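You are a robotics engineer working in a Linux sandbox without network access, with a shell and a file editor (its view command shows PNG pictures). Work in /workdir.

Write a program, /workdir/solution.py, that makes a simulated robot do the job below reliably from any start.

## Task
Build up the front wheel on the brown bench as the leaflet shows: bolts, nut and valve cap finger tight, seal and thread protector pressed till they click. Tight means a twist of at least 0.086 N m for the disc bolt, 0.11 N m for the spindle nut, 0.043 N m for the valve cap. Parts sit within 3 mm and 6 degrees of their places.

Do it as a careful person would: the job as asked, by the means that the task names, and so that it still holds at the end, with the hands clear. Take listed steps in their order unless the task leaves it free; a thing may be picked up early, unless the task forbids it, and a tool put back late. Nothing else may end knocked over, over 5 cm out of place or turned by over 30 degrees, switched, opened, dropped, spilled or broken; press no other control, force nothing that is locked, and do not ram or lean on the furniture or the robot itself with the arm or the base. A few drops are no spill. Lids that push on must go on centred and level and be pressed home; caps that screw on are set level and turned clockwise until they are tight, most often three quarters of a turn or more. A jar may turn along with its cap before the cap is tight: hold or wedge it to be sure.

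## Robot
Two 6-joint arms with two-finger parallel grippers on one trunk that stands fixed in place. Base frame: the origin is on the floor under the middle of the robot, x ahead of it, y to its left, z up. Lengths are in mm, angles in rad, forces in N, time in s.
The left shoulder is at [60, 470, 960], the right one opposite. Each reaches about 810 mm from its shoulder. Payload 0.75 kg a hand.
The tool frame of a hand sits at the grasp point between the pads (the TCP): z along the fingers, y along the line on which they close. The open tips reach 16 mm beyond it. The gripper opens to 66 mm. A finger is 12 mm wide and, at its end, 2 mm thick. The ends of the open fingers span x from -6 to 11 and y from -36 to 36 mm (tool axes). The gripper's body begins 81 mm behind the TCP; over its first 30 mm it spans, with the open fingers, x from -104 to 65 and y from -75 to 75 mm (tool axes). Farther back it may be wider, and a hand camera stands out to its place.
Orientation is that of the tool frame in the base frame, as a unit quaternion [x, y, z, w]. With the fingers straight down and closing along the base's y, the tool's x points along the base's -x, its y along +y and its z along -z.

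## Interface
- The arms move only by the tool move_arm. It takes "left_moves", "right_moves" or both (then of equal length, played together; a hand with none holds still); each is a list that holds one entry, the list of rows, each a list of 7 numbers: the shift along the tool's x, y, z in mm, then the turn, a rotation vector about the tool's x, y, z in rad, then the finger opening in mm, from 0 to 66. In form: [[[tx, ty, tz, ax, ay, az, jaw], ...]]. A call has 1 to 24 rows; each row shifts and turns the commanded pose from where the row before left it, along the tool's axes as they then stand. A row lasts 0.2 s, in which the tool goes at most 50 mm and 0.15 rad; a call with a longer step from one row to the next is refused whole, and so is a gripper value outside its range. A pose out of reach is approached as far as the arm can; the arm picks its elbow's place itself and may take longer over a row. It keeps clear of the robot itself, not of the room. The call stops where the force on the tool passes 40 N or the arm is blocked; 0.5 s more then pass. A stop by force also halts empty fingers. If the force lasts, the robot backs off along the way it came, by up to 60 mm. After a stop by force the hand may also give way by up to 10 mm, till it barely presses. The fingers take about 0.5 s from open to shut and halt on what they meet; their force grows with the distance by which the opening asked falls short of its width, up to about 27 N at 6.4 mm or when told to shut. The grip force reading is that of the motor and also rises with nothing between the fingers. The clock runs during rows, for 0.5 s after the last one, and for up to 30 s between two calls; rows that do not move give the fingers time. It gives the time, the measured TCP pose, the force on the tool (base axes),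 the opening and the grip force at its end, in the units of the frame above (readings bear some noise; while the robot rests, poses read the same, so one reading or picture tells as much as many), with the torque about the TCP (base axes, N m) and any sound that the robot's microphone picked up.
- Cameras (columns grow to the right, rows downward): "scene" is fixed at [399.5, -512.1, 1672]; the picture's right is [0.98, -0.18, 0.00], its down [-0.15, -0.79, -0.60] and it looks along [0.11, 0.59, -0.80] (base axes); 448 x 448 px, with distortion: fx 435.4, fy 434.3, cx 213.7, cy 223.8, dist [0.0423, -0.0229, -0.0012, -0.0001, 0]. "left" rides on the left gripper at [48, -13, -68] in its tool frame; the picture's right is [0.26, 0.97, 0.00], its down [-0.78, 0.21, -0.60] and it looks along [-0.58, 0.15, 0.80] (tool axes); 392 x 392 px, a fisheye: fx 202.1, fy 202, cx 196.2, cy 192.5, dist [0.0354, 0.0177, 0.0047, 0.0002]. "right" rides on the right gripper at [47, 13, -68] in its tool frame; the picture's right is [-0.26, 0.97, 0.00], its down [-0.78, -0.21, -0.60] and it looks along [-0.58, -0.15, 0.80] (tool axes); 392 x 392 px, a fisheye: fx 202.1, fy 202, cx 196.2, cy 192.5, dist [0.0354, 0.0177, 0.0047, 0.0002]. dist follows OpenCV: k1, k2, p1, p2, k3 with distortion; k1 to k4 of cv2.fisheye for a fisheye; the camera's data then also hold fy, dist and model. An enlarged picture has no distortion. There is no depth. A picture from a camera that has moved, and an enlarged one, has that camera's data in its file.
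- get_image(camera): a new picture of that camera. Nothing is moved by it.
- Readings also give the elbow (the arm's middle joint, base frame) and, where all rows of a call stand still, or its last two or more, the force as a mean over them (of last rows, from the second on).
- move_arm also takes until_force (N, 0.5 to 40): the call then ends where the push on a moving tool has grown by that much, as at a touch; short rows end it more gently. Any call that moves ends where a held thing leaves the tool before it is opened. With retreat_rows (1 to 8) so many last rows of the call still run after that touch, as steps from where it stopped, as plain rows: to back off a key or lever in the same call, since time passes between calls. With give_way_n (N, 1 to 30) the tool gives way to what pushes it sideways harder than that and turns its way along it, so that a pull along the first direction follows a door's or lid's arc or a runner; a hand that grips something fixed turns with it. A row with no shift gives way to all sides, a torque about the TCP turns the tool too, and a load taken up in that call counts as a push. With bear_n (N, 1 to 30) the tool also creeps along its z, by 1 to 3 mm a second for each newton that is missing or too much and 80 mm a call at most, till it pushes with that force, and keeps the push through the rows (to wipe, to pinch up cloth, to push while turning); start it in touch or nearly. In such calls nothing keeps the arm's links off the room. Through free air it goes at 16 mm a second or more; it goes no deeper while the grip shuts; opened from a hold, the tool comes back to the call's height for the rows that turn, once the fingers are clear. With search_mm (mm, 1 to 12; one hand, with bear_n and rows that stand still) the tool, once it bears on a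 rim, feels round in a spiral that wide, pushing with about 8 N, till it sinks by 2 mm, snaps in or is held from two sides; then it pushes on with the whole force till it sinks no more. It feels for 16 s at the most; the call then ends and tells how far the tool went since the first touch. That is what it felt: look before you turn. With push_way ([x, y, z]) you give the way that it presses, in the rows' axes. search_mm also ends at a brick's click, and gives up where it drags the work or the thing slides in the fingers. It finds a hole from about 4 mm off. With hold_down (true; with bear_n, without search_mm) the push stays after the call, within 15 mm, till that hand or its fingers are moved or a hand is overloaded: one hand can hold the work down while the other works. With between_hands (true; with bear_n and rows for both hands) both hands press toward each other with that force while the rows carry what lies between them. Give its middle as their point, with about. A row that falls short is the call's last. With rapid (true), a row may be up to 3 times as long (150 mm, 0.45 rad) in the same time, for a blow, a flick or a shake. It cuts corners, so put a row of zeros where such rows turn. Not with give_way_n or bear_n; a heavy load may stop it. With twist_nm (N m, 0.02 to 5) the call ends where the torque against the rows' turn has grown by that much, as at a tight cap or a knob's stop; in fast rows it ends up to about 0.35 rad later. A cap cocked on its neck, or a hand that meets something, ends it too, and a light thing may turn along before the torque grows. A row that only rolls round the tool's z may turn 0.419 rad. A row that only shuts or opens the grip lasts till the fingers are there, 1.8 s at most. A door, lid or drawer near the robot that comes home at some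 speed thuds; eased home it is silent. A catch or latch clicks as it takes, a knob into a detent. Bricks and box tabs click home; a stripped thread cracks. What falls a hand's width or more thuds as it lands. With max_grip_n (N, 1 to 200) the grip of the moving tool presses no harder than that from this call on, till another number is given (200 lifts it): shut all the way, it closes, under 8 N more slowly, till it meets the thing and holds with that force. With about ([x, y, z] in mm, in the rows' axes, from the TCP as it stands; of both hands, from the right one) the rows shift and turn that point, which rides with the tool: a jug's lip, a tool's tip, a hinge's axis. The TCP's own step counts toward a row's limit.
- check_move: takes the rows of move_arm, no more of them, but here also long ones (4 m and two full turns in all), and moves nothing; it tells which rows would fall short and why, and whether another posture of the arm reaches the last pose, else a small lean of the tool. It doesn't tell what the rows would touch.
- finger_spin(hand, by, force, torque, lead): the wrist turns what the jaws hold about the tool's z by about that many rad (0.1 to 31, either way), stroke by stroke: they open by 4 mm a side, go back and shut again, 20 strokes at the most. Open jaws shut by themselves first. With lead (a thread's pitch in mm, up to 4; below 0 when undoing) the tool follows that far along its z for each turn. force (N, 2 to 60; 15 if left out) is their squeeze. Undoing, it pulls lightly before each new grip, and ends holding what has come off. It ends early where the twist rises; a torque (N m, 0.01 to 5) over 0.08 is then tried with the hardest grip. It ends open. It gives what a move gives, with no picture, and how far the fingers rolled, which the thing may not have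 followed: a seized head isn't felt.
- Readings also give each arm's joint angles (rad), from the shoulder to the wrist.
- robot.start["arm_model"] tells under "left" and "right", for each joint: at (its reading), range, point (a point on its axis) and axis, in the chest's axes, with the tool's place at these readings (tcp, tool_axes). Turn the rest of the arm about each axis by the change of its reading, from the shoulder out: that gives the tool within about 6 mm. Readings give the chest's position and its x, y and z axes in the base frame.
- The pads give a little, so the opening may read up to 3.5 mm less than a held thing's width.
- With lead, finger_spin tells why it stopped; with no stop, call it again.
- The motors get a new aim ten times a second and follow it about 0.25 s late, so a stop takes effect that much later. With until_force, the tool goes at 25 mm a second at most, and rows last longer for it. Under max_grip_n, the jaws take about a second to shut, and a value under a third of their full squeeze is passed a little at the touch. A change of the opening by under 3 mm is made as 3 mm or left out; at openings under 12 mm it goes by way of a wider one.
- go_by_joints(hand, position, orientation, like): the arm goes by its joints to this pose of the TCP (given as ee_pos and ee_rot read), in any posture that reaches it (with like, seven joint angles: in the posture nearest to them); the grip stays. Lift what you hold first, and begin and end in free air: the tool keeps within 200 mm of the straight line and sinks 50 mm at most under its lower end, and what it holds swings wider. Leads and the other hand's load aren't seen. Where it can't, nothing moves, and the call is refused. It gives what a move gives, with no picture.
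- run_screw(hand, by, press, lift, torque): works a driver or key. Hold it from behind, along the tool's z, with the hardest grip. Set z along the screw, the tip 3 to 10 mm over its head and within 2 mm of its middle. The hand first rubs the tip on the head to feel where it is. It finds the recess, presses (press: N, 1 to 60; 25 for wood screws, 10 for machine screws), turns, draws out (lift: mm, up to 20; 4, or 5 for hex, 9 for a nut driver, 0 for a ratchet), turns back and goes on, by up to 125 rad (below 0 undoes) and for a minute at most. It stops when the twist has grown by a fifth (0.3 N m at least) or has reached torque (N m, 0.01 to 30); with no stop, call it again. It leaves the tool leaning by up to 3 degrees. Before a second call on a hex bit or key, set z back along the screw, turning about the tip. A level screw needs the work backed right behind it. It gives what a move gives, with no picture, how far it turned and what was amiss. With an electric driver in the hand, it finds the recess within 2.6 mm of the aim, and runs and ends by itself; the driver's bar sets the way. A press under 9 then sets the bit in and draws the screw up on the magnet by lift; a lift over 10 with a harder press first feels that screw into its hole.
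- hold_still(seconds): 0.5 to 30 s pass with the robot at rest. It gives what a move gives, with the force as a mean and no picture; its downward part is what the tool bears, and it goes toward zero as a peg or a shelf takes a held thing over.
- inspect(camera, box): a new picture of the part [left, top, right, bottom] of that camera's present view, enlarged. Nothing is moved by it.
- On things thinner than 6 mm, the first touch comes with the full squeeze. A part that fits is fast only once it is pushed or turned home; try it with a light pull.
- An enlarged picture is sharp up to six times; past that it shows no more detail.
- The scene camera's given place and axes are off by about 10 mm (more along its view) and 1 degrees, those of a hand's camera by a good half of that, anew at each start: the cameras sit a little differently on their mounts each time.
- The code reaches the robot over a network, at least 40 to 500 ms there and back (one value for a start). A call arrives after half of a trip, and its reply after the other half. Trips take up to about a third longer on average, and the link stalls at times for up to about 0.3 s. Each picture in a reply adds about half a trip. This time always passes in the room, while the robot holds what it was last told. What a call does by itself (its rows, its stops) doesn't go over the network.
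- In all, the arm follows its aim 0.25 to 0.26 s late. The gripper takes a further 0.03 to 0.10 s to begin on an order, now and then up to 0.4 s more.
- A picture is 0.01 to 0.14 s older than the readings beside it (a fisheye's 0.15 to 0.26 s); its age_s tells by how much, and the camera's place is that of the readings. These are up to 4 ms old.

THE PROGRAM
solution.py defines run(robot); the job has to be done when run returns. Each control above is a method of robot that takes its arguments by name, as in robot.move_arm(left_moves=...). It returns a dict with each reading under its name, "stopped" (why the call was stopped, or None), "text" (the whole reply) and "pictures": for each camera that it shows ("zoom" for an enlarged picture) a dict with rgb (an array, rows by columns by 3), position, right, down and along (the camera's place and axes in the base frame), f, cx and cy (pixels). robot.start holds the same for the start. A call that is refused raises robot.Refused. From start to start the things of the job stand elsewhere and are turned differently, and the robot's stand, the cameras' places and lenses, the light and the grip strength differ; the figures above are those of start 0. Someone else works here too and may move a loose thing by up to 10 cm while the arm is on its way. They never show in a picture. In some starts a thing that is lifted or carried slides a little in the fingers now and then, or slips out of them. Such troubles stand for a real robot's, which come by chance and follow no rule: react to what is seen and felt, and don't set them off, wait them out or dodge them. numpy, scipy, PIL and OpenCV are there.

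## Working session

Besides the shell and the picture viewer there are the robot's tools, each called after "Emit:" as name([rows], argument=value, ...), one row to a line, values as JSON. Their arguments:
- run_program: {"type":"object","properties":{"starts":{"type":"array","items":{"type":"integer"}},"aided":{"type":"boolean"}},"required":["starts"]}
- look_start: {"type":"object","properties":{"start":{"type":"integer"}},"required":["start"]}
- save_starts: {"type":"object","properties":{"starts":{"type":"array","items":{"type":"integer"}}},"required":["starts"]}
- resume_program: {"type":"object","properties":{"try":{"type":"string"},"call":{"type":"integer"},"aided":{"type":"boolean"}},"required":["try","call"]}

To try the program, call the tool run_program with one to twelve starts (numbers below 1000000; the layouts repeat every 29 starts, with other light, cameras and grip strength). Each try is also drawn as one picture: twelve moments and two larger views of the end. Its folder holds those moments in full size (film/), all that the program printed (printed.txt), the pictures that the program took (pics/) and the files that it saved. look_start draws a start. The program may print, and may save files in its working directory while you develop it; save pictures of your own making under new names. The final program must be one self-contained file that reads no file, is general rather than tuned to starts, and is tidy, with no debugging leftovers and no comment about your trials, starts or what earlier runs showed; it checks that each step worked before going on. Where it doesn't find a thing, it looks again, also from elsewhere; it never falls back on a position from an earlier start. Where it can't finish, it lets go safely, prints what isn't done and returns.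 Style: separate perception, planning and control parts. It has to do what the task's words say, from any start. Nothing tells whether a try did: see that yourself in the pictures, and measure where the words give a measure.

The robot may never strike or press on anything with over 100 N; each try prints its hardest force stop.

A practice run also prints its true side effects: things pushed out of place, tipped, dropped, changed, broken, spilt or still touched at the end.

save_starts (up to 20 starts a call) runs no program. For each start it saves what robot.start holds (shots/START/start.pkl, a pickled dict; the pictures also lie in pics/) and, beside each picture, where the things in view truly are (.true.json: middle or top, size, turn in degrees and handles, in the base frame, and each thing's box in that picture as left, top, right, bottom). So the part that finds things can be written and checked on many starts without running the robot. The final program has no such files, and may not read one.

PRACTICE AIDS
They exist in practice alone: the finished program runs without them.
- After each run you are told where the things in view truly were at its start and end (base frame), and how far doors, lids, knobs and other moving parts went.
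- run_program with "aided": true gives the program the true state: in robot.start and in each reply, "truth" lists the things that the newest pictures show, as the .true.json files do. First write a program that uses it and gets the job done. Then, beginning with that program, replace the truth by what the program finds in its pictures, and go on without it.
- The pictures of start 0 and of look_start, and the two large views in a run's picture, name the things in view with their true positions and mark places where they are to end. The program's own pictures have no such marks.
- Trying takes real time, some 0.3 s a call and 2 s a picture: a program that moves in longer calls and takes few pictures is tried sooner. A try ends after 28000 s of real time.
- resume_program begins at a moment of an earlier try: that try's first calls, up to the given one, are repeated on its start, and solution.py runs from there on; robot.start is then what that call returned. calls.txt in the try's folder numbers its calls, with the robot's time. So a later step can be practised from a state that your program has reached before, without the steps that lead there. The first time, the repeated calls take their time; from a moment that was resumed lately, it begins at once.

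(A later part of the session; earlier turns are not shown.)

```bash
cd /workdir && cat src/c_vision.py src/c_wshapes.py
```

```text
# =====================================================================================
# Perception: pictures, and fitting the known shapes to their edges
# =====================================================================================

class Picture:
    """A picture with its lens. `camera` is the best known pose, `reported` the robot's own."""

    def __init__(self, data):
        self.data, self.rgb = data, data["rgb"]
        u, _, v = np.linalg.svd(np.c_[data["right"], data["down"], data["along"]])
        self.reported = self.camera = pose(u @ v, data["position"])
        self.size = self.rgb.shape[1]
        self.tone = cv2.GaussianBlur(16 * np.sqrt(self.rgb.astype(np.float32) + 5), (0, 0), 0.8)
        self.free = np.zeros(self.rgb.shape[:2], np.float32)
        self.free[2:-2, 2:-2] = 1

    def lens(self, points):
        """Pixels of points that are given in the camera's own axes."""
        d = self.data
        xy = points[..., :2] / np.maximum(points[..., 2:], 1e-3)
        if d.get("model") == "fisheye":
            angle = np.arctan2(length(points[..., :2]), points[..., 2])[..., None]
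            xy = unit(points[..., :2]) * angle * np.polyval([*d["dist"][::-1], 1], angle ** 2)
        elif "dist" in d:
            k1, k2, _, _, k3 = d["dist"]
            xy = xy * np.polyval([k3, k2, k1, 1], np.minimum(length(xy) ** 2, 1))[..., None]
        return xy * [d["f"], d.get("fy", d["f"])] + [d["cx"], d["cy"]]

    def pixels(self, points):
        return self.lens(apply(inverse(self.camera), points))

    def at_height(self, pixel, z):
        """Where the ray through a pixel of an enlarged picture meets the level z."""
        d = self.data
        ray = self.camera[:3, :3] @ [pixel[0] - d["cx"], pixel[1] - d["cy"], d["f"]]
        return self.camera[:3, 3] + ray * (z - self.camera[2, 3]) / ray[2]

    def scale_at(self, point):
        """Pixels to the mm."""
        return self.data["f"] / max(apply(inverse(self.camera), point)[2], 1.0)

    def hide(self, points, margin=2):
        """Leaves out what the hull of these points covers."""
        hull = cv2.convexHull(np.clip(self.pixels(points), -9000, 9000).astype(np.int32))
        cv2.fillConvexPoly(self.free, hull, 0)
        cv2.polylines(self.free, [hull], True, 0, 2 * margin + 1)

    @staticmethod
    def sample(layer, pixels):
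        flat = np.clip(pixels, -9, 9000).astype(np.float32).reshape(-1, pixels.shape[-2], 2)
        out = [cv2.remap(layer, flat[i:i + 30000], None, cv2.INTER_LINEAR,
                         borderMode=cv2.BORDER_REPLICATE) for i in range(0, len(flat), 30000)]
        return np.concatenate(out).reshape(pixels.shape[:-1] + layer.shape[2:])

    def contrast(self, pixels, normals, gap=1.0):
        """Size of the step in colour across each of these edge points."""
        step = (self.sample(self.tone, pixels + gap * normals)
                - self.sample(self.tone, pixels - gap * normals))
        return colour_step(step) * self.sample(self.free, pixels)

    def colour(self, points):
        """Median colour at those of the points that are in view, or None."""
        pixels = self.pixels(points)
        seen = self.sample(self.free, pixels) > 0.5
        if seen.mean() < 0.25:
            return None
        return np.median(self.sample(self.rgb, pixels)[seen], axis=0)


def colour_step(step):
    """Size of a difference in tone, with a change of hue counting more than one of shade."""
    grey = step.mean(-1)
    return np.sqrt(grey ** 2 + 3 * ((step - grey[..., None]) ** 2).mean(-1))


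@dataclass
class Shape:
    """The edges by which a thing is known, in its own frame, and what may hide them."""
    edges: np.ndarray = field(default_factory=lambda: np.zeros((0, 6)))
    walls: tuple = ()
    solids: tuple = ()

    def __add__(self, other):
        return Shape(np.vstack([self.edges, other.edges]), self.walls + other.walls,
                     self.solids + other.solids)

    def seen_from(self, eye):
        """Points and directions of the edges and outlines that show from there."""
        edges = [self.edges]
        for x, y, radius, low, high in self.walls:
            toward = eye[:2] - [x, y]
            spread = np.arccos(min(radius / length(toward), 1))
            for side in (-spread, spread):
                foot = radius * level(heading(toward) + side) + [x, y, 0]
                edges.append(line(foot + low * UP, foot + high * UP).edges)
        edges = np.vstack(edges)
        points, sight = edges[:, :3], eye - edges[:, :3]
        shown = np.ones(len(edges), bool)
        for x, y, radius, low, high in self.solids:
            ends = np.sort((np.array([low + 0.2, high - 0.2]) - points[:, 2:])
                           / (sight[:, 2:] + 1e-9)).clip(0, 1)
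            to_axis = [x, y] - points[:, :2]
            t = ((to_axis * sight[:, :2]).sum(1) / (length(sight[:, :2]) ** 2 + 1e-9))
            gap = length(to_axis - t.clip(ends[:, 0], ends[:, 1])[:, None] * sight[:, :2])
            shown &= (gap > radius - 0.15) | (ends[:, 0] == ends[:, 1])
        return edges[shown, :3], edges[shown, 3:]


def line(a, b, spacing=1.5):
    a, b = np.array(a, float), np.array(b, float)
    count = max(2, int(length(b - a) / spacing))
    t = (np.arange(count)[:, None] + 1) / (count + 1)
    return Shape(np.hstack([a + t * (b - a), np.tile(unit(b - a), (count, 1))]))


def ring(radius, z, at=(0, 0), count=None):
    angles = np.linspace(0, 2 * np.pi, count or int(16 + 2 * radius), endpoint=False)
    return Shape(np.hstack([radius * level(angles) + [at[0], at[1], z], level(angles + np.pi / 2)]))


def arc(radius, start, end, count=6):
    angles = np.linspace(start, end, count)
    return Shape(np.hstack([radius * level(angles), level(angles + np.pi / 2)]))


def polygon(corners, spacing=1.5):
    return sum((line(a, b, spacing) for a, b in zip(corners, np.roll(corners, -1, 0))), Shape())


def hexagon(across, z):
    """Its flats face along y."""
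    return polygon(across / np.sqrt(3) * level(np.arange(6) * 60 * DEG) + z * UP, 1.2)


def solid(radius, low, high, at=(0, 0)):
    return Shape(solids=((at[0], at[1], radius, low, high),))


def wall(radius, low, high, at=(0, 0)):
    return Shape(walls=((at[0], at[1], radius, low, high),)) + solid(radius, low, high, at)


@dataclass
class Fit:
    """A shape matched in a picture: its pose, the same from the camera, and how sure it is."""
    pose: np.ndarray
    from_camera: np.ndarray
    information: np.ndarray
    support: float
    in_view: float

    def good(self, support=0.6, in_view=0.4):
        return self.support >= support and self.in_view >= in_view


def outline(picture, shape, from_camera):
    """The shape's points that face the camera, their pixels and the edges' normals there."""
    points, along = shape.seen_from(inverse(from_camera)[:3, 3])
    pixels = picture.lens(apply(from_camera, points))
    tangents = unit(picture.lens(apply(from_camera, points + 0.05 * along)) - pixels)
    return points, pixels, tangents[:, ::-1] * [1, -1]


def nearest_edges(picture, pixels, normals, reach):
    """For each point the distance to the likeliest edge along its normal, and a weight."""
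    half = np.ceil(2.5 * reach) + 3
    offsets = np.arange(-half, half + 0.1, 0.5)
    probes = pixels[:, None] + offsets[:, None] * normals[:, None]
    tones = picture.sample(picture.tone, probes)
    slope = colour_step(tones[:, 4:] - tones[:, :-4])
    before, here, after, offsets = slope[:, :-2], slope[:, 1:-1], slope[:, 2:], offsets[3:-3]
    peaks = (here > before) & (here >= after) & (here > 3.5)
    peaks &= picture.sample(picture.free, probes)[:, 3:-3] > 0.99
    score = peaks * np.minimum(here, 40) * np.exp(-0.5 * (offsets / reach) ** 2)
    best = np.arange(len(pixels)), score.argmax(1)
    bend = np.minimum(before[best] - 2 * here[best] + after[best], -1e-6)
    found = score[best] > 0
    distance = offsets[best[1]] + 0.25 * (before[best] - after[best]) / bend
    return np.where(found, distance, 0), found * np.minimum(here[best] / 15, 1)


def fit_shape(picture, shape, guess, slack, reaches=(3, 2, 2, 1.5, 1, 1)):
    """Moves the shape from a guess onto the picture's edges; slack is the guess's spread."""
    start = from_camera = inverse(picture.camera) @ guess
    prior = np.diag(1 / np.square(slack))
    for reach in reaches:
        points, pixels, normals = outline(picture, shape, from_camera)
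        free = picture.sample(picture.free, pixels) > 0.5 if len(points) else np.zeros(1, bool)
        if free.sum() < 8:
            return Fit(guess, start, np.zeros((6, 6)), 0.0, 0.0)
        points, pixels, normals = points[free], pixels[free], normals[free]
        distance, weight = nearest_edges(picture, pixels, normals, reach)
        pull = np.stack([((picture.lens(apply(from_camera, points + 0.01 * axis)) - pixels)
                          * normals).sum(1) / 0.01 for axis in np.eye(3)], 1)
        slopes = np.hstack([pull, np.cross(points, pull)])
        step, drift = np.zeros(6), twist_between(start, from_camera)
        for _ in range(4):
            trust = weight / (1 + ((distance - slopes @ step) / (0.5 * reach)) ** 2) / reach ** 2
            information = slopes.T @ (slopes * trust[:, None])
            step = np.linalg.solve(information + prior,
                                   slopes.T @ (trust * distance) - prior @ drift)
        from_camera = nudged(from_camera, step)
    found = picture.camera @ from_camera
    limit = max(0.9, 0.3 * picture.scale_at(found[:3, 3]))
    on_edge = (weight > 0.3) & (np.abs(distance - slopes @ step) < limit)
    return Fit(found, from_camera, information, on_edge.mean(), free.mean())


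def edge_score(picture, shape, guess, gap=1.5):
    """How well the shape in this pose lies on edges, from 0 to 1."""
    _, pixels, normals = outline(picture, shape, inverse(picture.camera) @ guess)
    contrast = picture.contrast(pixels, normals, gap)
    return (contrast / (contrast + 10)).mean()


def sweep_shape(picture, shape, guesses, reach, gap=1.5, keep=1):
    """Slides each guess level by up to reach mm; gives the poses that lie best on edges."""
    found = []
    for guess in guesses:
        points, pixels, normals = outline(picture, shape, inverse(picture.camera) @ guess)
        if not len(points):
            continue
        thin = slice(None, None, max(1, len(points) // 70))
        middle = apply(guess, [0, 0, np.median(points[:, 2])])
        half = min(reach * picture.scale_at(middle), picture.size / 2)
        steps = np.arange(-np.ceil(half / gap), np.ceil(half / gap) + 1) * gap
        shifts = np.stack(np.meshgrid(steps, steps), -1).reshape(-1, 2)
        shifts = shifts[length(shifts) <= half + gap]
        contrast = picture.contrast(pixels[thin] + shifts[:, None], normals[thin], gap)
        score = (contrast / (contrast + 15)).mean(1)
        for _ in range(keep):
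            best = score.argmax()
            place = picture.at_height(picture.pixels(middle) + shifts[best], middle[2])
            found.append((score[best], shifted(guess, place - middle)))
            score[length(shifts - shifts[best]) < 4 * gap] = 0
    return [guess for _, guess in sorted(found, key=lambda item: -item[0])]


def search_shape(picture, shape, guesses, reach, slack, tries=4, gap=2.0):
    """The best fit of a shape within reach mm of any of the guesses."""
    starts = sweep_shape(picture, shape, guesses, reach, gap, keep=2)[:tries] or guesses[:1]
    fits = [fit_shape(picture, shape, start, slack) for start in starts]
    return max(fits, key=lambda fit: fit.support * min(fit.in_view, 0.6))


def spot_rings(picture, middle, reach, radii, grain=0.5, count=6):
    """Places on the level of middle round which edges run at these radii, with their scores."""
    def square(half):
        steps = np.arange(-int(half / grain), int(half / grain) + 1) * grain
        return steps + 1j * steps[:, None]

    grid, spokes = square(reach + max(radii)), square(max(radii) + 3 * grain)
    places = middle + np.stack([grid.real, grid.imag, 0 * grid.real], -1)
    pixels = picture.pixels(places)
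    along_y, along_x = np.gradient(picture.sample(picture.tone, pixels), axis=(0, 1))
    edges = ((along_x + 1j * along_y) ** 2).mean(-1)
    edges *= picture.sample(picture.free, pixels) / (np.abs(edges) + 9)
    band = sum(np.exp(-0.5 * ((np.abs(spokes) - r) / grain) ** 2) / r for r in radii)
    kernel = band / band.sum() * np.exp(2j * np.angle(spokes))
    score = cv2.filter2D(edges.real, -1, kernel.real) + cv2.filter2D(edges.imag, -1, kernel.imag)
    peaks = (score == cv2.dilate(score, np.ones((15, 15)))) & (np.abs(grid) < reach)
    order = np.argsort(-score[peaks])[:count]
    return list(zip(places[peaks][order], score[peaks][order]))


def disc_shape(z=0.0):
    """The disc's upper face."""
    shape = ring(28.65, 0, count=48) + ring(109.85, 0, count=48)
    for hole in BOLT_HOLES:
        shape += ring(4.2, 0, hole, 12)
    for spoke in np.arange(8) * 45 * DEG:
        shape += arc(54.9, spoke + 10 * DEG, spoke + 35 * DEG)
        shape += arc(82.5, spoke + 8 * DEG, spoke + 37 * DEG)
        for side in (-5.95, 5.95):
            shape += line(rot_z(spoke) @ [57, side, 0], rot_z(spoke) @ [80, side, 0], 4)
    return Shape(shape.edges + [0, 0, z, 0, 0, 0])


def fingers_shape(opening):
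    """The outline of the fingertips as the camera sees it, in the tool's frame."""
    corners = np.array([[7.83, 0.22, 16.47], [-1.89, 0.02, 16.1], [7.9, 1.75, 16.45],
                        [-12.41, 2.87, -13.8], [13.08, 12.26, -8.8]]) + [0, opening / 2, 0]
    return sum((line(*corners[ends] * [1, side, 1]) for side in (-1, 1)
                for ends in ([0, 1], [2, 4], [1, 3])), Shape())


DISC_SHAPE = disc_shape()
HUB_SHAPE = sum((ring(3.55, 0, hole, 14) for hole in BOLT_HOLES),
                ring(50, 0, count=80) + ring(5, 45, count=24) + wall(6, 8, 44) + solid(6, -20, 8)
                + solid(28.5, 0, 4))
HUB_WITH_DISC = disc_shape(DISC_THICKNESS) + ring(5, 45, count=24) + wall(6, 32, 44) + solid(6, 0, 32)


@dataclass(frozen=True, eq=False)
class Kind:
    """A small part. Its frame is in the middle of its underside, with any flats facing along y."""
    name: str
    shape: Shape
    width: float
    height: float
    toe: float              # height at which the fingers end when they hold it
    flats: bool = False
    squeeze: float = 0.0    # the opening that is asked for to hold it
    underside: Shape = field(default_factory=Shape)     # what shows only once it is lifted


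TUBE = Kind("distance tube", ring(9.5, 60) + ring(6.8, 60) + wall(9.35, 0, 60) + ring(9.4, 0),
            19, 60, 46)
BEARING = Kind("ball bearing", ring(6.1, 12) + ring(9.5, 12) + ring(15.5, 12) + ring(18, 12),
               37, 12, 4)
SEAL = Kind("dust seal", ring(18.3, 7.5) + ring(10.9, 7.5) + ring(18.3, 0) + solid(18.3, 0, 7.5),
            36.6, 7.5, 1.3, squeeze=29)
BOLT = Kind("disc bolt", hexagon(12, 24) + ring(8.3, 15.3) + solid(6.5, 15.3, 24),
            12, 24, 16.5, flats=True,
            underside=wall(4, 1, 14) + ring(8.3, 14) + solid(8.3, 14, 15.3))
COLLAR = Kind("short collar", ring(10.1, 21.5) + ring(6.4, 21.5) + wall(10.5, 0, 21.5)
              + ring(10.5, 0), 21, 21.5, 10)
WASHER = Kind("washer", ring(13, 2.5) + ring(6.4, 2.5), 26, 2.5, -4)
NUT = Kind("spindle nut", hexagon(19, 10) + ring(6.2, 10), 19, 10, 1.8, flats=True)
CAP = Kind("valve cap", ring(4, 15.2) + wall(6, 0, 13.2) + ring(6, 0), 12, 15.2, 4)
PROTECTOR = Kind("thread protector", ring(6, 16) + wall(9.6, 0, 12.9) + ring(9.6, 0), 19.2, 16, 4)


@dataclass(frozen=True)
class Signs:
    """What gives a kind of part away on the bench."""
    rings: tuple            # radii of the edges round its top
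    patch: float            # radius at which its top has the tint
    tint: tuple             # logs of its red to green and green to blue, less those of the bench
    count: int = 1
    rest: float = 0.0       # how high over the bench its holder keeps it


NEUTRAL = (-0.23, -0.2)
KIT = {TUBE: Signs((6.8, 9.3), 8, NEUTRAL), BEARING: Signs((9.5, 15.5, 18), 12.5, (0.48, 0.02)),
       SEAL: Signs((10.9, 18.3), 16, NEUTRAL), BOLT: Signs((6.3,), 3, (-0.05, 0.55), 4, 6),
       COLLAR: Signs((6.4, 10.1), 8.2, NEUTRAL), WASHER: Signs((6.4, 13), 10, NEUTRAL, rest=14),
       NUT: Signs((6.2, 10), 7.8, NEUTRAL), CAP: Signs((6,), 2, (-1.15, 0.35)),
       PROTECTOR: Signs((9.6,), 4, (0.85, -0.17))}
DISC_REST = BENCH + 19.75       # the disc's upper face as it lies on its rest


@dataclass(eq=False)
class Part:
    """One of the things of a kind, with its pose as last seen."""
    kind: Kind
    pose: np.ndarray
    landmark: object = None
    stand: object = None    # what it is set in or on, if not the bench

    @property
    def place(self):
        return self.pose[:3, 3]

    @property
    def middle(self):
        return apply(self.pose, self.kind.height / 2 * UP)

    @property
    def top(self):
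        return apply(self.pose, self.kind.height * UP)
```

```bash
cd /workdir && cat src/d_calib.py src/e_sight.py
```

```text
# =====================================================================================
# Perception: calibration of the arms and their cameras on the things they see
# =====================================================================================

@dataclass
class Sighting:
    side: str
    joints: np.ndarray
    landmark: int
    from_tool: np.ndarray
    information: np.ndarray


class Calibration:
    """The errors of the arms' readings and the poses of the landmarks, solved together.

    For each arm the unknowns are six joint offsets, the twist of the hand on the wrist, the give
    of four joints under the arm's weight, four errors of length and two tilts of its foot.
    """
    SPREAD = np.r_[np.array([0.8, 0.7, 0.8, 3, 2, 3]) * DEG, 1, 0.5, 1.5, np.full(3, 0.5 * DEG),
                   np.array([0.03, 0.05, 0.15, 0.1]) * DEG, 1.5, 1.5, 1, 1, np.full(2, 0.5 * DEG)]
    EXPECTED = np.r_[np.zeros(8), -1.3, np.zeros(3), np.array([0, 0, -0.18, -0.11]) * DEG, np.zeros(6)]
    JITTER = np.diag(np.r_[np.full(3, 0.2), np.full(3, 0.08 * DEG)] ** 2)

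    def __init__(self, linkages):
        self.linkages, self.mounts = linkages, dict(CAMERA_MOUNTS)
        self.errors = {side: self.EXPECTED.copy() for side in linkages}
        self.landmarks, self.priors, self.sightings = {}, {}, []

    def weight_torques(self, side, q):
        """What the arm's own weight asks of the four joints after the waist, in N m."""
        tool, points, axes = self.linkages[side].frames(q)
        centres = np.array([0.3 * points[1] + 0.7 * points[2], 0.4 * points[2] + 0.6 * points[3],
                            points[3] + 85 * tool[:3, 2] - 8 * tool[:3, 0]])
        borne = np.array([[8, 7.5, 10], [0, 7.5, 10], [0, 0, 10], [0, 0, 10]]) / 1000
        moments = borne @ centres - borne.sum(1)[:, None] * points[1:5]
        return axes[1:5, 1] * moments[:, 0] - axes[1:5, 0] * moments[:, 1]

    def offsets(self, side, q):
        errors = self.errors[side]
        return errors[:6] + np.r_[0, errors[12:16] * self.weight_torques(side, q), 0]

    def length_axes(self, side, q):
        """The ways in which the four errors of length shift the tool."""
        _, points, axes = self.linkages[side].frames(q)
        return np.vstack([unit(np.diff(points[1:4], axis=0)), axes[1], UP])

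    def foot(self, side):
        tilt = from_rotvec([*self.errors[side][20:], 0])
        return turned(np.eye(4), tilt, self.linkages[side].shoulder)

    def true_tool(self, side, q):
        q, errors = q + self.offsets(side, q), self.errors[side]
        tool = shifted(self.linkages[side].tool(q), errors[16:20] @ self.length_axes(side, q))
        return nudged(self.foot(side) @ tool, errors[6:12])

    def joints_for(self, side, tool):
        """The readings of the joints at which the tool truly has this pose."""
        linkage, errors = self.linkages[side], self.errors[side]
        tool = nudged(inverse(self.foot(side)) @ tool, -errors[6:12])
        shift = errors[16:20] @ self.length_axes(side, linkage.joints(tool))
        q = linkage.joints(shifted(tool, -shift))
        return q - self.offsets(side, q)

    def joints_at(self, side, picture):
        return self.linkages[side].joints(picture.reported @ inverse(CAMERA_MOUNTS[side]))

    def new_landmark(self, guess, spread):
        key = len(self.landmarks)
        self.landmarks[key], self.priors[key] = guess, (guess, np.array(spread, float))
        return key

    def add(self, side, picture, landmark, fit, size_doubt):
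        depth = np.r_[inverse(fit.from_camera)[:3, 3], 0, 0, 0] * size_doubt
        doubt = self.JITTER + np.outer(depth, depth)
        information = fit.information @ np.linalg.inv(np.eye(6) + doubt @ fit.information)
        self.sightings.append(Sighting(side, self.joints_at(side, picture), landmark,
                                       self.mounts[side] @ fit.from_camera, information))
        for _ in range(2):
            self.improve()

    def misfit(self, sighting):
        """The twist from a landmark to where it was seen, and its slopes by the arm's errors."""
        side, q = sighting.side, sighting.joints
        slopes = np.zeros((6, len(self.SPREAD)))
        slopes[:, 6:12] = adjoint(inverse(sighting.from_tool))
        seen = self.true_tool(side, q) @ sighting.from_tool
        own_axes = np.kron(np.eye(2), seen[:3, :3].T)
        slopes[:, :6] = own_axes @ self.linkages[side].jacobian(q, seen[:3, 3])
        slopes[:, 12:16] = slopes[:, 1:5] * self.weight_torques(side, q)
        slopes[:3, 16:20] = (self.length_axes(side, q) @ seen[:3, :3]).T
        slopes[:, 20:] = adjoint(inverse(shifted(seen, -self.linkages[side].shoulder)))[:, 3:5]
        return twist_between(self.landmarks[sighting.landmark], seen), slopes

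    def improve(self):
        """One Gauss-Newton step in which sightings that disagree count for less."""
        n = len(self.SPREAD)
        columns = {side: np.arange(n) + n * i for i, side in enumerate(self.errors)}
        columns.update({key: np.arange(6) + 2 * n + 6 * key for key in self.landmarks})
        spread = np.concatenate([self.SPREAD] * 2 + [s for _, s in self.priors.values()])
        drift = np.concatenate([e - self.EXPECTED for e in self.errors.values()]
                               + [twist_between(self.priors[key][0], now)
                                  for key, now in self.landmarks.items()])
        terms = []
        for sighting in self.sightings:
            misfit, slopes = self.misfit(sighting)
            used = np.r_[columns[sighting.side], columns[sighting.landmark]]
            terms.append((used, misfit, np.hstack([slopes, -np.eye(6)]), sighting.information))
        step = None
        for _ in range(3):
            normal, pull = np.diag(spread ** -2), drift / spread ** 2
            for used, misfit, slopes, information in terms:
                left = np.zeros(6) if step is None else misfit + slopes @ step[used]
                weighted = slopes.T @ information / (1 + left @ information @ left / 25)
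                normal[np.ix_(used, used)] += weighted @ slopes
                pull[used] += weighted @ misfit
            step = -np.linalg.solve(normal, pull)
        for side in self.errors:
            self.errors[side] += step[columns[side]]
        for key in self.landmarks:
            self.landmarks[key] = nudged(self.landmarks[key], step[columns[key]])


# =====================================================================================
# Perception: looking at things with a hand's camera
# =====================================================================================

FINGER_HULL = np.array([[9, -1, 17], [-3, -1, 17], [9, 3, 17], [30, 0, -40], [-35, 0, -70],
                        [30, 37, -40], [-35, 42, -75], [30, 0, -60], [-20, 0, -85]], float)
STANDING = [6, 6, 2.5, 0.02, 0.02, 0.1]     # how far a standing part may be from where it's sought
IN_HAND = np.array([1, 0.6, 1, 0.015, 0.04, 0.08])


def has_tint(picture, top, signs):
    """Whether the top of a part that would be at this place has the right colour."""
    own, bench = (picture.colour(top + radius * level(np.arange(24) * 15 * DEG))
                  for radius in (signs.patch, 27))
    if own is None or bench is None:
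        return False
    tint = -np.diff(np.log((own + 8) / (bench + 8)))
    return length(tint - signs.tint) < 0.06 + 0.5 * length(signs.tint)


def likeliest_parts(found, discs):
    """Of all that might be parts, the best ones: no more than the kit has, and one to a place."""
    parts = []
    for _, part in sorted(found, key=lambda item: -item[0]):
        if (sum(other.kind is part.kind for other in parts) < KIT[part.kind].count
                and all(length((part.place - other.place)[:2]) > 26 for other in parts)
                and all(length(part.place[:2] - disc[:2, 3]) > 110 for disc in discs)):
            parts.append(part)
    return parts


def fit_held(picture, kind, tool, hold):
    """The fit of a part between the pads, where it may have slid or swivelled."""
    shape = kind.shape + kind.underside
    best = fit_shape(picture, shape, tool @ hold, IN_HAND / 8)
    if best.support < 0.8:
        across = unit(np.cross(PAD - LENS, [0, 1, 0]))
        slid = [tool @ shifted(turned(hold, rot_y(a * DEG), PAD), s * across + d * unit(PAD - LENS))
                for a, s, d in product(range(-20, 21, 5), np.arange(-8, 8, 0.5), (-6, -3, 0, 3, 6))]
        slid.sort(key=lambda guess: -edge_score(picture, shape, guess))
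        other = max((fit_shape(picture, shape, guess, IN_HAND) for guess in [best.pose] + slid[:6]),
                    key=lambda fit: fit.support)
        if other.support > best.support + 0.12:
            return other
    return best


class Eye:
    """The camera on one hand."""

    def __init__(self, robot, arm):
        self.robot, self.arm, self.side = robot, arm, arm.side
        self.calibration = arm.calibration
        self.lens = Picture(robot.get_image(camera=self.side)["pictures"][self.side])

    def aimed(self, picture):
        """The picture with its camera's pose by the latest calibration."""
        joints = self.calibration.joints_at(self.side, picture)
        picture.camera = (self.calibration.true_tool(self.side, joints)
                          @ self.calibration.mounts[self.side])
        return picture

    def look(self, point, radius, beyond_fingers=True):
        """An enlarged picture of what lies round this point."""
        self.arm.come_to_rest()
        mount, size = self.calibration.mounts[self.side], self.lens.size
        self.lens.camera = self.arm.tool @ mount
        half = self.lens.data["f"] * np.arctan(radius / length(point - self.lens.camera[:3, 3]))
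        half = np.clip(half, size / 12, size / 2 - 1)
        middle = np.clip(self.lens.pixels(point), half, size - half)
        box = [round(v) for v in (*(middle - half), *(middle + half))]
        reply = self.robot.inspect(camera=self.side, box=box)
        picture = self.aimed(Picture(reply["pictures"]["zoom"]))
        for side in (-1, 1) * beyond_fingers:
            hull = (FINGER_HULL + [0, self.arm.width / 2, 0]) * [1, side, 1]
            picture.hide(apply(picture.camera @ inverse(mount), hull))
        if beyond_fingers and len(self.arm.load) and not self.arm.weight:
            picture.hide(apply(picture.camera @ inverse(mount), self.arm.load), 6)
        self.picture = picture
        return picture

    def look_at_fingers(self):
        return self.look(self.arm.tool[:3, 3], 80, beyond_fingers=False)

    def check_fingers(self, pictures, support):
        """Learns how the camera sits on its mount from the open fingers, dark in all pictures."""
        picture = Picture({**pictures[0].data, "rgb": np.max([p.rgb for p in pictures], 0)})
        picture.camera = self.calibration.mounts[self.side]
        guesses = [pose(at=depth * unit(TIP - picture.camera[:3, 3])) for depth in range(-34, 35, 2)]
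        fit = search_shape(picture, fingers_shape(self.arm.OPEN), guesses, 18,
                           [8, 8, 8, 0.012, 0.012, 0.012], tries=8)
        if fit.good(support):
            self.calibration.mounts[self.side] = inverse(fit.from_camera)
        return fit.good(support)

    def find_hub(self, middle, reach):
        """The fit of the bare hub somewhere round this place, or None."""
        picture = self.look(middle, reach + 50)
        spots = [spot for scale in (0.94, 1, 1.06) for spot in
                 spot_rings(picture, middle, reach, scale * np.array([50, 28.5, 19]), 1.2, 2)]
        for place, _ in sorted(spots, key=lambda spot: -spot[1])[:4]:
            guesses = [pose(rot_z(turn * DEG), place + depth * unit(place - picture.camera[:3, 3]))
                       for turn, depth in product(range(-42, 45, 6), (-24, -12, 0, 12, 24))]
            fit = self.check_hub(HUB_SHAPE, guesses, 5)
            if fit is not None:
                return fit
        return None

    def check_hub(self, shape, guesses, reach):
        """The fit of the hub within reach of the guesses, or None."""
        picture = self.look(guesses[0][:3, 3] + 10 * UP, 58 + reach)
        sight = unit(guesses[0][:3, 3] - picture.camera[:3, 3])
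        guesses = [shifted(turned(guess, from_rotvec(roll * reach / 700 * sight), guess[:3, 3]),
                           depth * reach / 3 * sight)
                   for guess, depth, roll in product(guesses, (0, -1, 1), (0, -1, 1))]
        fit = search_shape(picture, shape, guesses, reach, [10, 10, 10, 0.05, 0.05, 0.05], tries=8)
        return fit if fit.good(0.7, 0.5) else None

    def find_parts(self, picture, cell, kinds, known=()):
        """What may be parts of these kinds in a picture of a patch of the bench, with merits."""
        found = []
        for kind in kinds:
            signs = KIT[kind]
            tops = cell + (signs.rest + kind.height) * UP
            for top, score in spot_rings(picture, tops, 72, signs.rings, 0.6, signs.count + 2):
                if (score > 0.25 and has_tint(picture, top, signs)
                        and all(length(top - part.top) > 20 for part in known)):
                    part = Part(kind, pose(at=top - kind.height * UP))
                    fit = self.fit_standing(part, 4)
                    if fit.good(0.5, 0.7):
                        part.pose = pose(rot_z(heading(fit.pose[:3, 0])), part.place)
                        found.append((score + fit.support + kind.width / 100, part))
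        return found

    def find_disc(self, picture, cell):
        """The pose of the disc if it lies on its rest in this patch of the bench, or None."""
        middle = np.array([cell[0], cell[1], DISC_REST])
        for place, score in spot_rings(picture, middle, 72, (28.65, 54.9), 1.2, 1):
            if score > 0.25:
                return self.check_disc([pose(rot_z(a * DEG), place) for a in range(-45, 45, 3)], 6)
        return None

    def fit_standing(self, part, reach):
        kind = part.kind
        picture = self.look(part.middle, 0.6 * max(kind.width, kind.height) + reach + 8)
        turns = np.arange(-3, 3) * 10 * DEG if kind.flats else [0]
        return search_shape(picture, kind.shape, [part.pose @ pose(rot_z(a)) for a in turns], reach,
                            STANDING)

    def check_standing(self, part, reach):
        """Looks for a part near its last place; a sighting refines that and the calibration."""
        kind, fit, picture = part.kind, self.fit_standing(part, reach), self.picture
        top = picture.at_height(picture.pixels(apply(fit.pose, kind.height * UP)), part.top[2])
        if not fit.good(0.5) or reach > 10 and not has_tint(picture, top, KIT[kind]):
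            return False
        if part.landmark is None or length(top - part.top) > 4:
            upright = pose(rot_z(heading(fit.pose[:3, 0])), top - kind.height * UP)
            part.landmark = self.calibration.new_landmark(upright, [9, 9, 0.4, 0.01, 0.01, 0.1])
        self.calibration.add(self.side, picture, part.landmark, fit, size_doubt=0.02)
        part.pose = self.calibration.landmarks[part.landmark]
        return True

    def check_held(self, kind, hold):
        """The pose in the tool's frame of a part that was last known to have this one, or None."""
        tool = self.arm.tool
        picture = self.look(apply(tool @ hold, kind.height / 2 * UP),
                            0.6 * max(kind.width, kind.height) + 12, beyond_fingers=False)
        fit = fit_held(picture, kind, tool, hold)
        return inverse(tool) @ fit.pose if fit.good(0.5, 0.3) else None

    def check_disc(self, guesses, reach):
        """The pose of the disc's upper face near one of the guesses, or None."""
        picture = self.look(guesses[0][:3, 3], 100)
        fit = search_shape(picture, DISC_SHAPE, guesses, reach, [5, 5, 5, 0.1, 0.1, 0.1], tries=8)
        return fit.pose if fit.good(0.6, 0.25) else None
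```

```bash
cd /workdir && cat src/f_plan.py
```

```text
# =====================================================================================
# Planning: postures and routes that keep clear of the room
# =====================================================================================

JOINT_LOW = np.array([-3.0, -1.7, 0.33, -2.3, 0.2, -2.9])
JOINT_HIGH = np.array([3.0, 1.19, 2.9, 2.3, 2.1, 2.9])
LEANS = np.array([10, 0, 20, 30, 40, 50]) * DEG
ROOMY = 18.0    # more clearance than this makes a grip no better


@lru_cache(maxsize=64)
def hand_points(opening, lens_y=0):
    """Points on the hand's skin, in the tool's frame."""
    depths = np.array([16, 8, 0, -8, -16, -24, -32, -40, -48, -60, -73])
    back, front, inner, outer = (np.interp(depths, [-73, -48, -33, 16], sizes) for sizes in (
        [-21, -28, -22, -5], [21, 30, 25, 10.7], [0, 7, 5.5, 0], [28, 28, 24, 3]))
    points = [np.c_[x, side * (opening / 2 + y), depths]
              for x, y, side in product((back, (back + front) / 2, front), (inner, outer), (-1, 1))]
    blocks = [((-20, 20), range(-75, 76, 15), (-78, -100)),             # rail
              ((44, 66), (lens_y - 13, lens_y + 13), (-72, -95)),       # camera
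              ((-38, 32), (-20, 20), (-88, -130)),                      # body
              ((-112, -85, -60), (-23, 0, 23), (-96, -140)),            # bracket
              ((-37, 22), (-37, 0, 37), (-135, -165, -200))]            # wrist
    return np.vstack(points + [list(product(*block)) for block in blocks])


def finger_gap(tool, opening, points):
    """The least distance of these points from the two wedge-shaped fingers."""
    x, y, z = apply(inverse(tool), points).T
    back, out = 16 - z, np.abs(y) - opening / 2
    return np.max([-back, 0.94 * (-2 - 0.364 * back - x), 0.94 * (x - 8.6 - 0.37 * back),
                   0.11 * back - out, 0.95 * (out - 2 - 0.33 * back)], 0).min()


def post_points(at, radius, low, high, rings=9):
    """Points on the wall of an upright post."""
    rim = radius * level(np.arange(16) * np.pi / 8) + [at[0], at[1], 0]
    return np.vstack([rim + z * UP for z in np.linspace(low, high, rings)])


def box_gap(points, low, high):
    out = np.maximum(np.array(low) - points, points - np.array(high))
    return length(np.maximum(out, 0)) + np.minimum(out.max(-1), 0)


def post_gap(points, x, y, radius, top):
    out = np.stack([length(points[..., :2] - [x, y]) - radius, points[..., 2] - top], -1)
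    return length(np.maximum(out, 0)) + np.minimum(out.max(-1), 0)


def hand_pose(place, yaw, lean, point=TOE):
    """The tool's pose that brings a point of the hand to this place."""
    axes = tool_axes(yaw, lean)
    return pose(axes, np.asarray(place, float) - axes @ point)


def grip_pose(axis, toe, yaw, lean, roll=0.0):
    """The tool's pose with the pads at an upright axis and the toes at this height."""
    tool = hand_pose([axis[0], axis[1], 0], yaw, lean, PAD)
    tool = shifted(tool, (toe - apply(tool, TOE)[2]) * UP)
    return turned(tool, from_rotvec(roll * level(yaw)), apply(tool, PAD)) if roll else tool


def poses_round(tool, axis, angle, step=0.1):
    """The poses of a swing about an upright axis."""
    count = int(abs(angle) / step) + 1
    return [turned(tool, rot_z(angle * (i + 1) / count), axis) for i in range(count)]


def yaw_of(tool):
    return heading(np.cross(tool[:3, 1], UP))


def lean_of(tool):
    return np.arctan2(-tool[2, 0], -tool[2, 2])


def hold_of(tool, part):
    """The pose in the tool's frame of a part that the closing pads have set straight."""
    lean, rise = lean_of(tool), apply(tool, PAD)[2] - part.place[2]
    axes = tool_axes(0, lean).T
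    return pose(axes, apply(inverse(tool), part.place + rise * UP) * [1, 0, 1] - rise * axes[:, 2])


def poses_between(a, b, count):
    turn = to_rotvec(a[:3, :3].T @ b[:3, :3])
    start, way = apply(a, TIP), apply(b, TIP) - apply(a, TIP)
    steps = [(a[:3, :3] @ from_rotvec(turn * t), t) for t in np.arange(1, count + 1) / count]
    return [pose(axes, start + way * t - axes @ TIP) for axes, t in steps]


class Room:
    """What the arms have to keep clear of. Loose things are lists of upright posts."""

    def __init__(self):
        self.wheel = None
        self.posts = {}

    @property
    def hub(self):
        return self.wheel[:3, 3]

    def note(self, part):
        self.posts[part] = [(*part.place[:2], 0.55 * part.kind.width, part.top[2])]

    def note_wheel(self, wheel):
        self.wheel = wheel
        x, y, _ = self.hub
        self.posts["hub"] = [(x, y, 50, SPIGOT + 10), (x, y, 6, SPINDLE_TOP + 6), (x, y, 110, SPIGOT)]
        x, y, z = apply(wheel, VALVE)
        self.posts["valve"] = [(x, y, 6, z + 6)]

    def gap(self, points, ignore=()):
        """Distance from each point to the nearest obstacle."""
        gaps = [box_gap(points, (-900, -612, 0), (181, 612, 836))]
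        if "bench" not in ignore:
            gaps.append(points[..., 2] - BENCH)
        if self.wheel is None:
            return np.minimum(gaps[0], box_gap(points, (250, -900, 0), (2000, 900, SPINDLE_TOP)))
        own = points - [self.hub[0], self.hub[1], 0]
        radius = length(own[..., :2])
        gaps += [np.hypot(radius - 246, own[..., 2] - 815) - 35,                # tyre
                 post_gap(own, 0, 0, 215, 838),                                 # rim and spokes
                 box_gap(np.abs(own), (0, 152, 0), (226, 225, 775)),            # wheel stand
                 box_gap(own, (143, -2000, 0), (900, 2000, 902)),               # shelf
                 box_gap(own, (150, -330, 0), (900, 330, 1200)),                # leaflet
                 box_gap(own, (-2000, 565, 0), (900, 2000, 2000)),              # wall
                 box_gap(own, (-340, -2000, 0), (900, -560, 765))]              # the next bench
        gaps += [post_gap(points, *post) for name, posts in self.posts.items()
                 if name not in ignore for post in posts]
        return np.min(gaps, 0)

    def is_free(self, spot):
        return self.gap(spot + 3 * UP, ["bench"]) > 35


@dataclass(order=True)
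class Grasp:
    """A pose of the tool for taking a part; grasps compare by their merit."""
    merit: float = -np.inf
    tool: np.ndarray = field(default=None, compare=False)
    opening: float = 0.0


@dataclass(order=True)
class Stroke:
    """A free turn of the leaning hand about an upright axis, clockwise from first to last."""
    merit: float
    lean: float
    first: float
    last: float

    @property
    def middle(self):
        return (self.first + self.last) / 2


class Planner:
    """Finds the postures and routes of one arm."""

    def __init__(self, linkage, room):
        self.linkage, self.room = linkage, room
        self.lens_y = -14 * np.sign(linkage.shoulder[1])

    def bearing_of(self, place):
        return heading(np.asarray(place) - self.linkage.shoulder)

    def reaches(self, tool):
        q = self.linkage.joints(tool)
        return bool(np.all(q > JOINT_LOW) and np.all(q < JOINT_HIGH))

    def strain(self, tool):
        """Grows as the arm nears its full stretch, or the wrist is straight or wound up."""
        q = self.linkage.joints(tool)
        return (4 * max(0, 0.75 - q[2]) + 6 * max(0, 0.5 - q[4]) + 0.4 * abs(q[3])
                + 0.4 * abs(q[5]))

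    def clearance(self, tool, opening, ignore=(), load=()):
        """The least distance of the hand, its load and the forearm from the room."""
        skin = np.vstack([hand_points(round(opening), self.lens_y), np.reshape(load, (-1, 3))])
        _, points, _ = self.linkage.frames(self.linkage.joints(tool))
        gaps = self.room.gap(np.vstack([apply(tool, skin), np.linspace(points[2], points[3], 5)]),
                             ignore)
        return min(gaps[:-5].min(), gaps[-5:].min() - 40)

    def grasp(self, kind, place, leans, turn=None, ignore=()):
        """The best plain grip on an upright part; turn is that of its flats."""
        best, bearing, opening = Grasp(), self.bearing_of(place), kind.width + 12
        yaws = bearing + np.arange(-100, 101, 10) * DEG
        if kind.flats and turn is not None:
            yaws = bearing + wrap(turn - bearing, 60 * DEG) + np.arange(-2, 3) * 60 * DEG
        for lean, yaw in product(leans, yaws):
            tool = grip_pose(place, place[2] + kind.toe, yaw, lean)
            if self.reaches(tool) and self.reaches(shifted(tool, 40 * UP)):
                ease = 30 - 4 * self.strain(tool) - 6 * abs(lean - leans[0])
                if ease + ROOMY > best.merit:
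                    gap = self.clearance(tool, opening, ("bench", *ignore))
                    if gap > 6 and ease + min(gap, ROOMY) > best.merit:
                        best = Grasp(ease + min(gap, ROOMY), tool, opening)
        return best

    def cramped_grasp(self, kind, place, ignore):
        """The best grip, rolled or shallow if need be, on a part that is hard to get at."""
        opening = (1.15 if kind.flats else 1) * kind.width + 7

        def grasp(settings):
            yaw, lean, roll, higher, shorter = settings
            toe = max(kind.toe, 2 + (opening / 2 + 2) * abs(np.sin(roll))) + 10 * higher
            tool = grip_pose(place - 10 * shorter * level(yaw), place[2] + toe, yaw, lean, roll)
            if not (self.reaches(tool) and -0.3 < lean < 1 and abs(roll) < 0.6 and higher >= 0
                    and toe < 0.65 * kind.height and abs(shorter) < 0.3):
                return Grasp()
            body = apply(tool, hand_points(round(opening), self.lens_y)[132:])
            gap = min(self.clearance(tool, opening, ("bench", *ignore)), body[:, 2].min() - BENCH, 10)
            return Grasp(gap - 0.7 * self.strain(tool) - 5 * abs(roll) - 2 * higher
                         - 4 * abs(shorter), tool, opening)

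        steps = np.random.default_rng(0).normal(size=(300, 5)) * np.geomspace(0.15, 0.01, 300)[:, None]
        grid = product(np.arange(0, 6.28, 0.25), np.arange(-0.1, 1, 0.2), (-0.5, -0.25, 0, 0.25, 0.5))
        found = []
        for settings in sorted(([*g, 0.1, 0] for g in grid), key=grasp)[-4:]:
            best = grasp(settings)
            for step in steps:
                other = grasp(settings + step)
                if other > best:
                    best, settings = other, settings + step
            found.append(best)
        return max(found)

    def way_out(self, grasp, count, ignore):
        """Poses, 5 mm apart, that lead up from a grip; the first keep the part between the pads."""
        path, across = [grasp.tool], grasp.tool[:3, 1]
        ways = np.vstack([UP, *(level(np.arange(8) * np.pi / 4) + z * UP for z in (3, 1, 0.15))])
        for step in range(count):
            options = unit(ways - (step < 4) * np.outer(ways @ across, across))
            tools = list(filter(self.reaches, (shifted(path[-1], 5 * way) for way in options
                                               if way[2] > 0)))
            path.append(max(tools or path[-1:], key=lambda tool: 0.4 * tool[2, 3] + min(
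                self.clearance(tool, grasp.opening, ("bench", *ignore)), 6 + step / 2)))
        return path

    def views(self, place, distance=200):
        """Merits and poses, the best first, of slanting looks at a place along the fingers."""
        views, yaws = [], self.bearing_of(place) + np.arange(-80, 81, 20) * DEG
        for yaw, lean in product(yaws, np.array([10, 25, 40, 55]) * DEG):
            tool = hand_pose(place, yaw, lean, np.array([48 - 0.2 * distance, 0, distance - 70]))
            if self.reaches(tool) and self.clearance(tool, 66) > 25:
                sight = np.linspace(place, apply(tool, LENS), 9)[2:]
                gap = self.room.gap(sight, ("bench", *self.room.posts)).min()
                views.append((min(gap, 60) / 20 - self.strain(tool) - 3 * abs(lean - 25 * DEG), tool))
        return sorted(views, key=lambda view: -view[0])

    def varied_views(self, place, count):
        """Poses, as unlike as can be, in which the camera sees the place ahead of the fingers."""
        bearing, tools = self.bearing_of(place), []
        nearest = min(length((place - self.linkage.shoulder)[:2]) - 20, 700)
        for back, side, height, yaw, lean in product((0, 60, 130), (-130, 0, 130), (955, 1020, 1090),
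                                                     range(-75, 76, 25), range(0, 61, 15)):
            tip = self.linkage.shoulder * [1, 1, 0] + rot_z(bearing) @ [nearest - back, side, height]
            tool = hand_pose(tip, bearing + yaw * DEG, lean * DEG)
            sight = unit(place - apply(tool, LENS))
            x, y, z = sight @ tool[:3, :3]
            if (sight[2] < -0.5 and -0.25 * z < x < 0.15 * z and abs(y) < 0.6 * z
                    and self.reaches(tool) and self.strain(tool) < 2
                    and self.clearance(tool, 66) > 40):
                tools.append(tool)
        joints, chosen = np.array([self.linkage.joints(tool) for tool in tools]), []
        novelty = 1 / (1 + length(joints - joints.mean(0)))
        for _ in range(min(count, len(tools))):
            chosen.append(novelty.argmax())
            novelty = length((joints[:, None] - joints[chosen]) * [4, 2, 2, 1, 2, 1]).min(1)
        return [tools[i] for i in chosen]

    def strokes(self, axis, toes, opening, angle, posts=None):
        """For each lean, the best first, a turn of up to this angle that is free at these heights."""
        found, yaws = {}, self.bearing_of(axis) + np.arange(120, -121, -3) * DEG
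        for lean in np.arange(5, 51, 5) * DEG:
            run = []
            for yaw in yaws:
                tools = [grip_pose(axis, toe, yaw, lean) for toe in toes]
                if not (all(map(self.reaches, tools))
                        and (posts is None or finger_gap(tools[0], opening, posts) > 2)
                        and self.clearance(tools[0], opening, ("hub", "valve")) > 6):
                    run = []
                    continue
                run = [item for item in run if item[0] - yaw < angle + DEG]
                run.append((yaw, max(map(self.strain, tools))))
                merit = np.sqrt(run[0][0] - yaw) - 0.25 * lean - 0.12 * max(s for _, s in run)
                stroke = Stroke(merit, lean, run[0][0], yaw)
                found[lean] = max(stroke, found.get(lean, stroke))
        return sorted(found.values(), reverse=True)

    def lifted(self, tool, by):
        """The pose that much higher, drawn in as far as the arm's reach demands."""
        tool = shifted(tool, by * UP)
        wrist = self.linkage.wrist(tool)
        excess = length(wrist[:2]) - np.sqrt(max(595 ** 2 - wrist[2] ** 2, 0))
        return shifted(tool, -max(excess, 0) * level(heading(wrist)))

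    def swing(self, a, b, step):
        """Postures from one pose to another with every joint moving evenly."""
        qa, qb = self.linkage.joints(a), self.linkage.joints(b)
        marks = [self.linkage.tool(q) for q in np.linspace(qa, qb, 5)]
        hops = [twist_between(*pair) for pair in zip(marks, marks[1:])]
        count = 4 * max(max(length(hop[:3]) / step, length(hop[3:]) / 0.11) for hop in hops)
        count = int(max(count, np.abs(qb - qa).max() / 0.15)) + 1
        return [self.linkage.tool(q) for q in np.linspace(qa, qb, count + 1)[1:]]

    def route(self, start, goal, opening, load=(), step=35):
        """Poses that lead up, across and down, no higher than it takes to keep clear."""
        def least_gap(path):
            return min(self.clearance(tool, opening, load=load) for tool in path)

        def leg(a, b):
            return poses_between(a, b, int(np.ceil(length(b[:3, 3] - a[:3, 3]) / (0.6 * step))))

        best = -np.inf, self.swing(start, goal, step)
        for height in np.arange(min(start[2, 3], goal[2, 3]), 1120, 25):
            above = [self.lifted(tool, height - tool[2, 3]) if height > tool[2, 3] + 1 else tool
                     for tool in (start, goal)]
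            up, down = leg(start, above[0]), leg(goal, above[1])
            up, down = ([end] + list(takewhile(self.reaches, way))
                        for end, way in ((start, up), (goal, down)))
            across = self.swing(up[-1], down[-1], step)
            gap = least_gap([up[-1]] + across)
            if gap > best[0] + 1:
                best = gap, up[1:] + across + down[-2::-1]
            if gap > 28:
                break
        return best[1]


def bench_cells(hub):
    """Middles of the patches into which the bench top round the wheel is parted."""
    rows = np.arange(-280, 120, 95)
    return [np.array([hub[0] + x, hub[1] + y, BENCH]) for i, x in enumerate(rows)
            for y in np.arange(-465, 500, 95)[::(-1) ** i] if np.hypot(x, y) > 270]


def handover_spot(users):
    """A free place on the bench that suits each of the planners with its leans."""
    room, best = users[0][0].room, (-np.inf, None)
    for x, y in product(np.arange(-295, -90, 15), np.arange(-440, -100, 15)):
        place, merit = np.array([room.hub[0] + x, room.hub[1] + y, BENCH]), np.inf
        if room.is_free(place):
            for planner, leans in users:
                if merit > best[0]:
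                    merit = min(merit, planner.grasp(WASHER, place + 5 * UP, leans).merit)
            best = max(best, (merit, place), key=lambda option: option[0])
    return best[1]


DISC_PAD = np.array([3.4, 0.0, 7.0])     # the point of the hand that holds the disc's inner ring


def ring_grip(disc, window, side, lean, roll):
    """One finger in the disc's middle and one in a window; the roll keeps the disc from sagging."""
    place = disc[:3, 3] + 41.2 * level(window) - DISC_THICKNESS / 2 * UP
    tool = hand_pose(place, window + side * np.pi / 2, lean, DISC_PAD)
    return turned(tool, from_rotvec(-roll * level(window + np.pi / 2)), place)


def plan_disc(planner, disc):
    """The grip's window, side and lean, and the tool's pose for letting go over the hub."""
    hub, best = planner.room.hub, (np.inf, None)
    spindle = post_points(hub, 6, SPIGOT, SPINDLE_TOP)
    offsets = [r * level(a) for r in range(0, 15, 2) for a in np.arange(16 if r else 1) * np.pi / 8]
    for lean, side, window in product(np.arange(10, 51, 5) * DEG, (1, -1),
                                      np.array([22.5, -22.5, 157.5, -157.5]) * DEG):
        take = ring_grip(disc, heading(disc[:3, 0]) + window, side, lean, 15 * DEG)
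        if not (all(map(planner.reaches, (take, shifted(take, 120 * UP))))
                and planner.clearance(take, 33, ("bench", "disc")) > 8):
            continue
        for quarter in np.arange(4) * np.pi / 2:
            give = ring_grip(pose(at=hub), quarter + window, side, lean, 7 * DEG)
            give = shifted(give, (SPIGOT + 1.5 - apply(give, hand_points(25))[:, 2].min()) * UP)
            if not all(map(planner.reaches, (give, shifted(give, 55 * UP)))):
                continue
            for offset in offsets:
                if finger_gap(shifted(give, offset), 32, spindle) > 2.5:
                    cost = (planner.strain(take) + planner.strain(shifted(give, 55 * UP))
                            + length(offset) / 6 + lean)
                    if cost < best[0]:
                        best = cost, (window, side, lean, shifted(give, offset))
                    break
    return best[1]


def spoke_grip(planner):
    """The tool's pose, in the frame of the disc on the hub, that holds one of its near spokes."""
    seat, depth, grips = pose(at=planner.room.hub + DISC_THICKNESS * UP), 11, []
    for spoke, lean in product(np.array([135, 180]) * DEG, np.arange(10, 36, 5) * DEG):
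        radius = 68.5 - (depth * np.tan(lean + 20 * DEG) - 10 * np.cos(lean)) / 2
        grip = hand_pose(radius * level(spoke) - depth * UP, spoke + np.pi, lean)
        if planner.reaches(shifted(seat @ grip, 30 * UP)):
            grips.append((planner.strain(seat @ grip) + abs(lean - 20 * DEG), grip))
    return min(grips, key=lambda option: option[0])[1]
```

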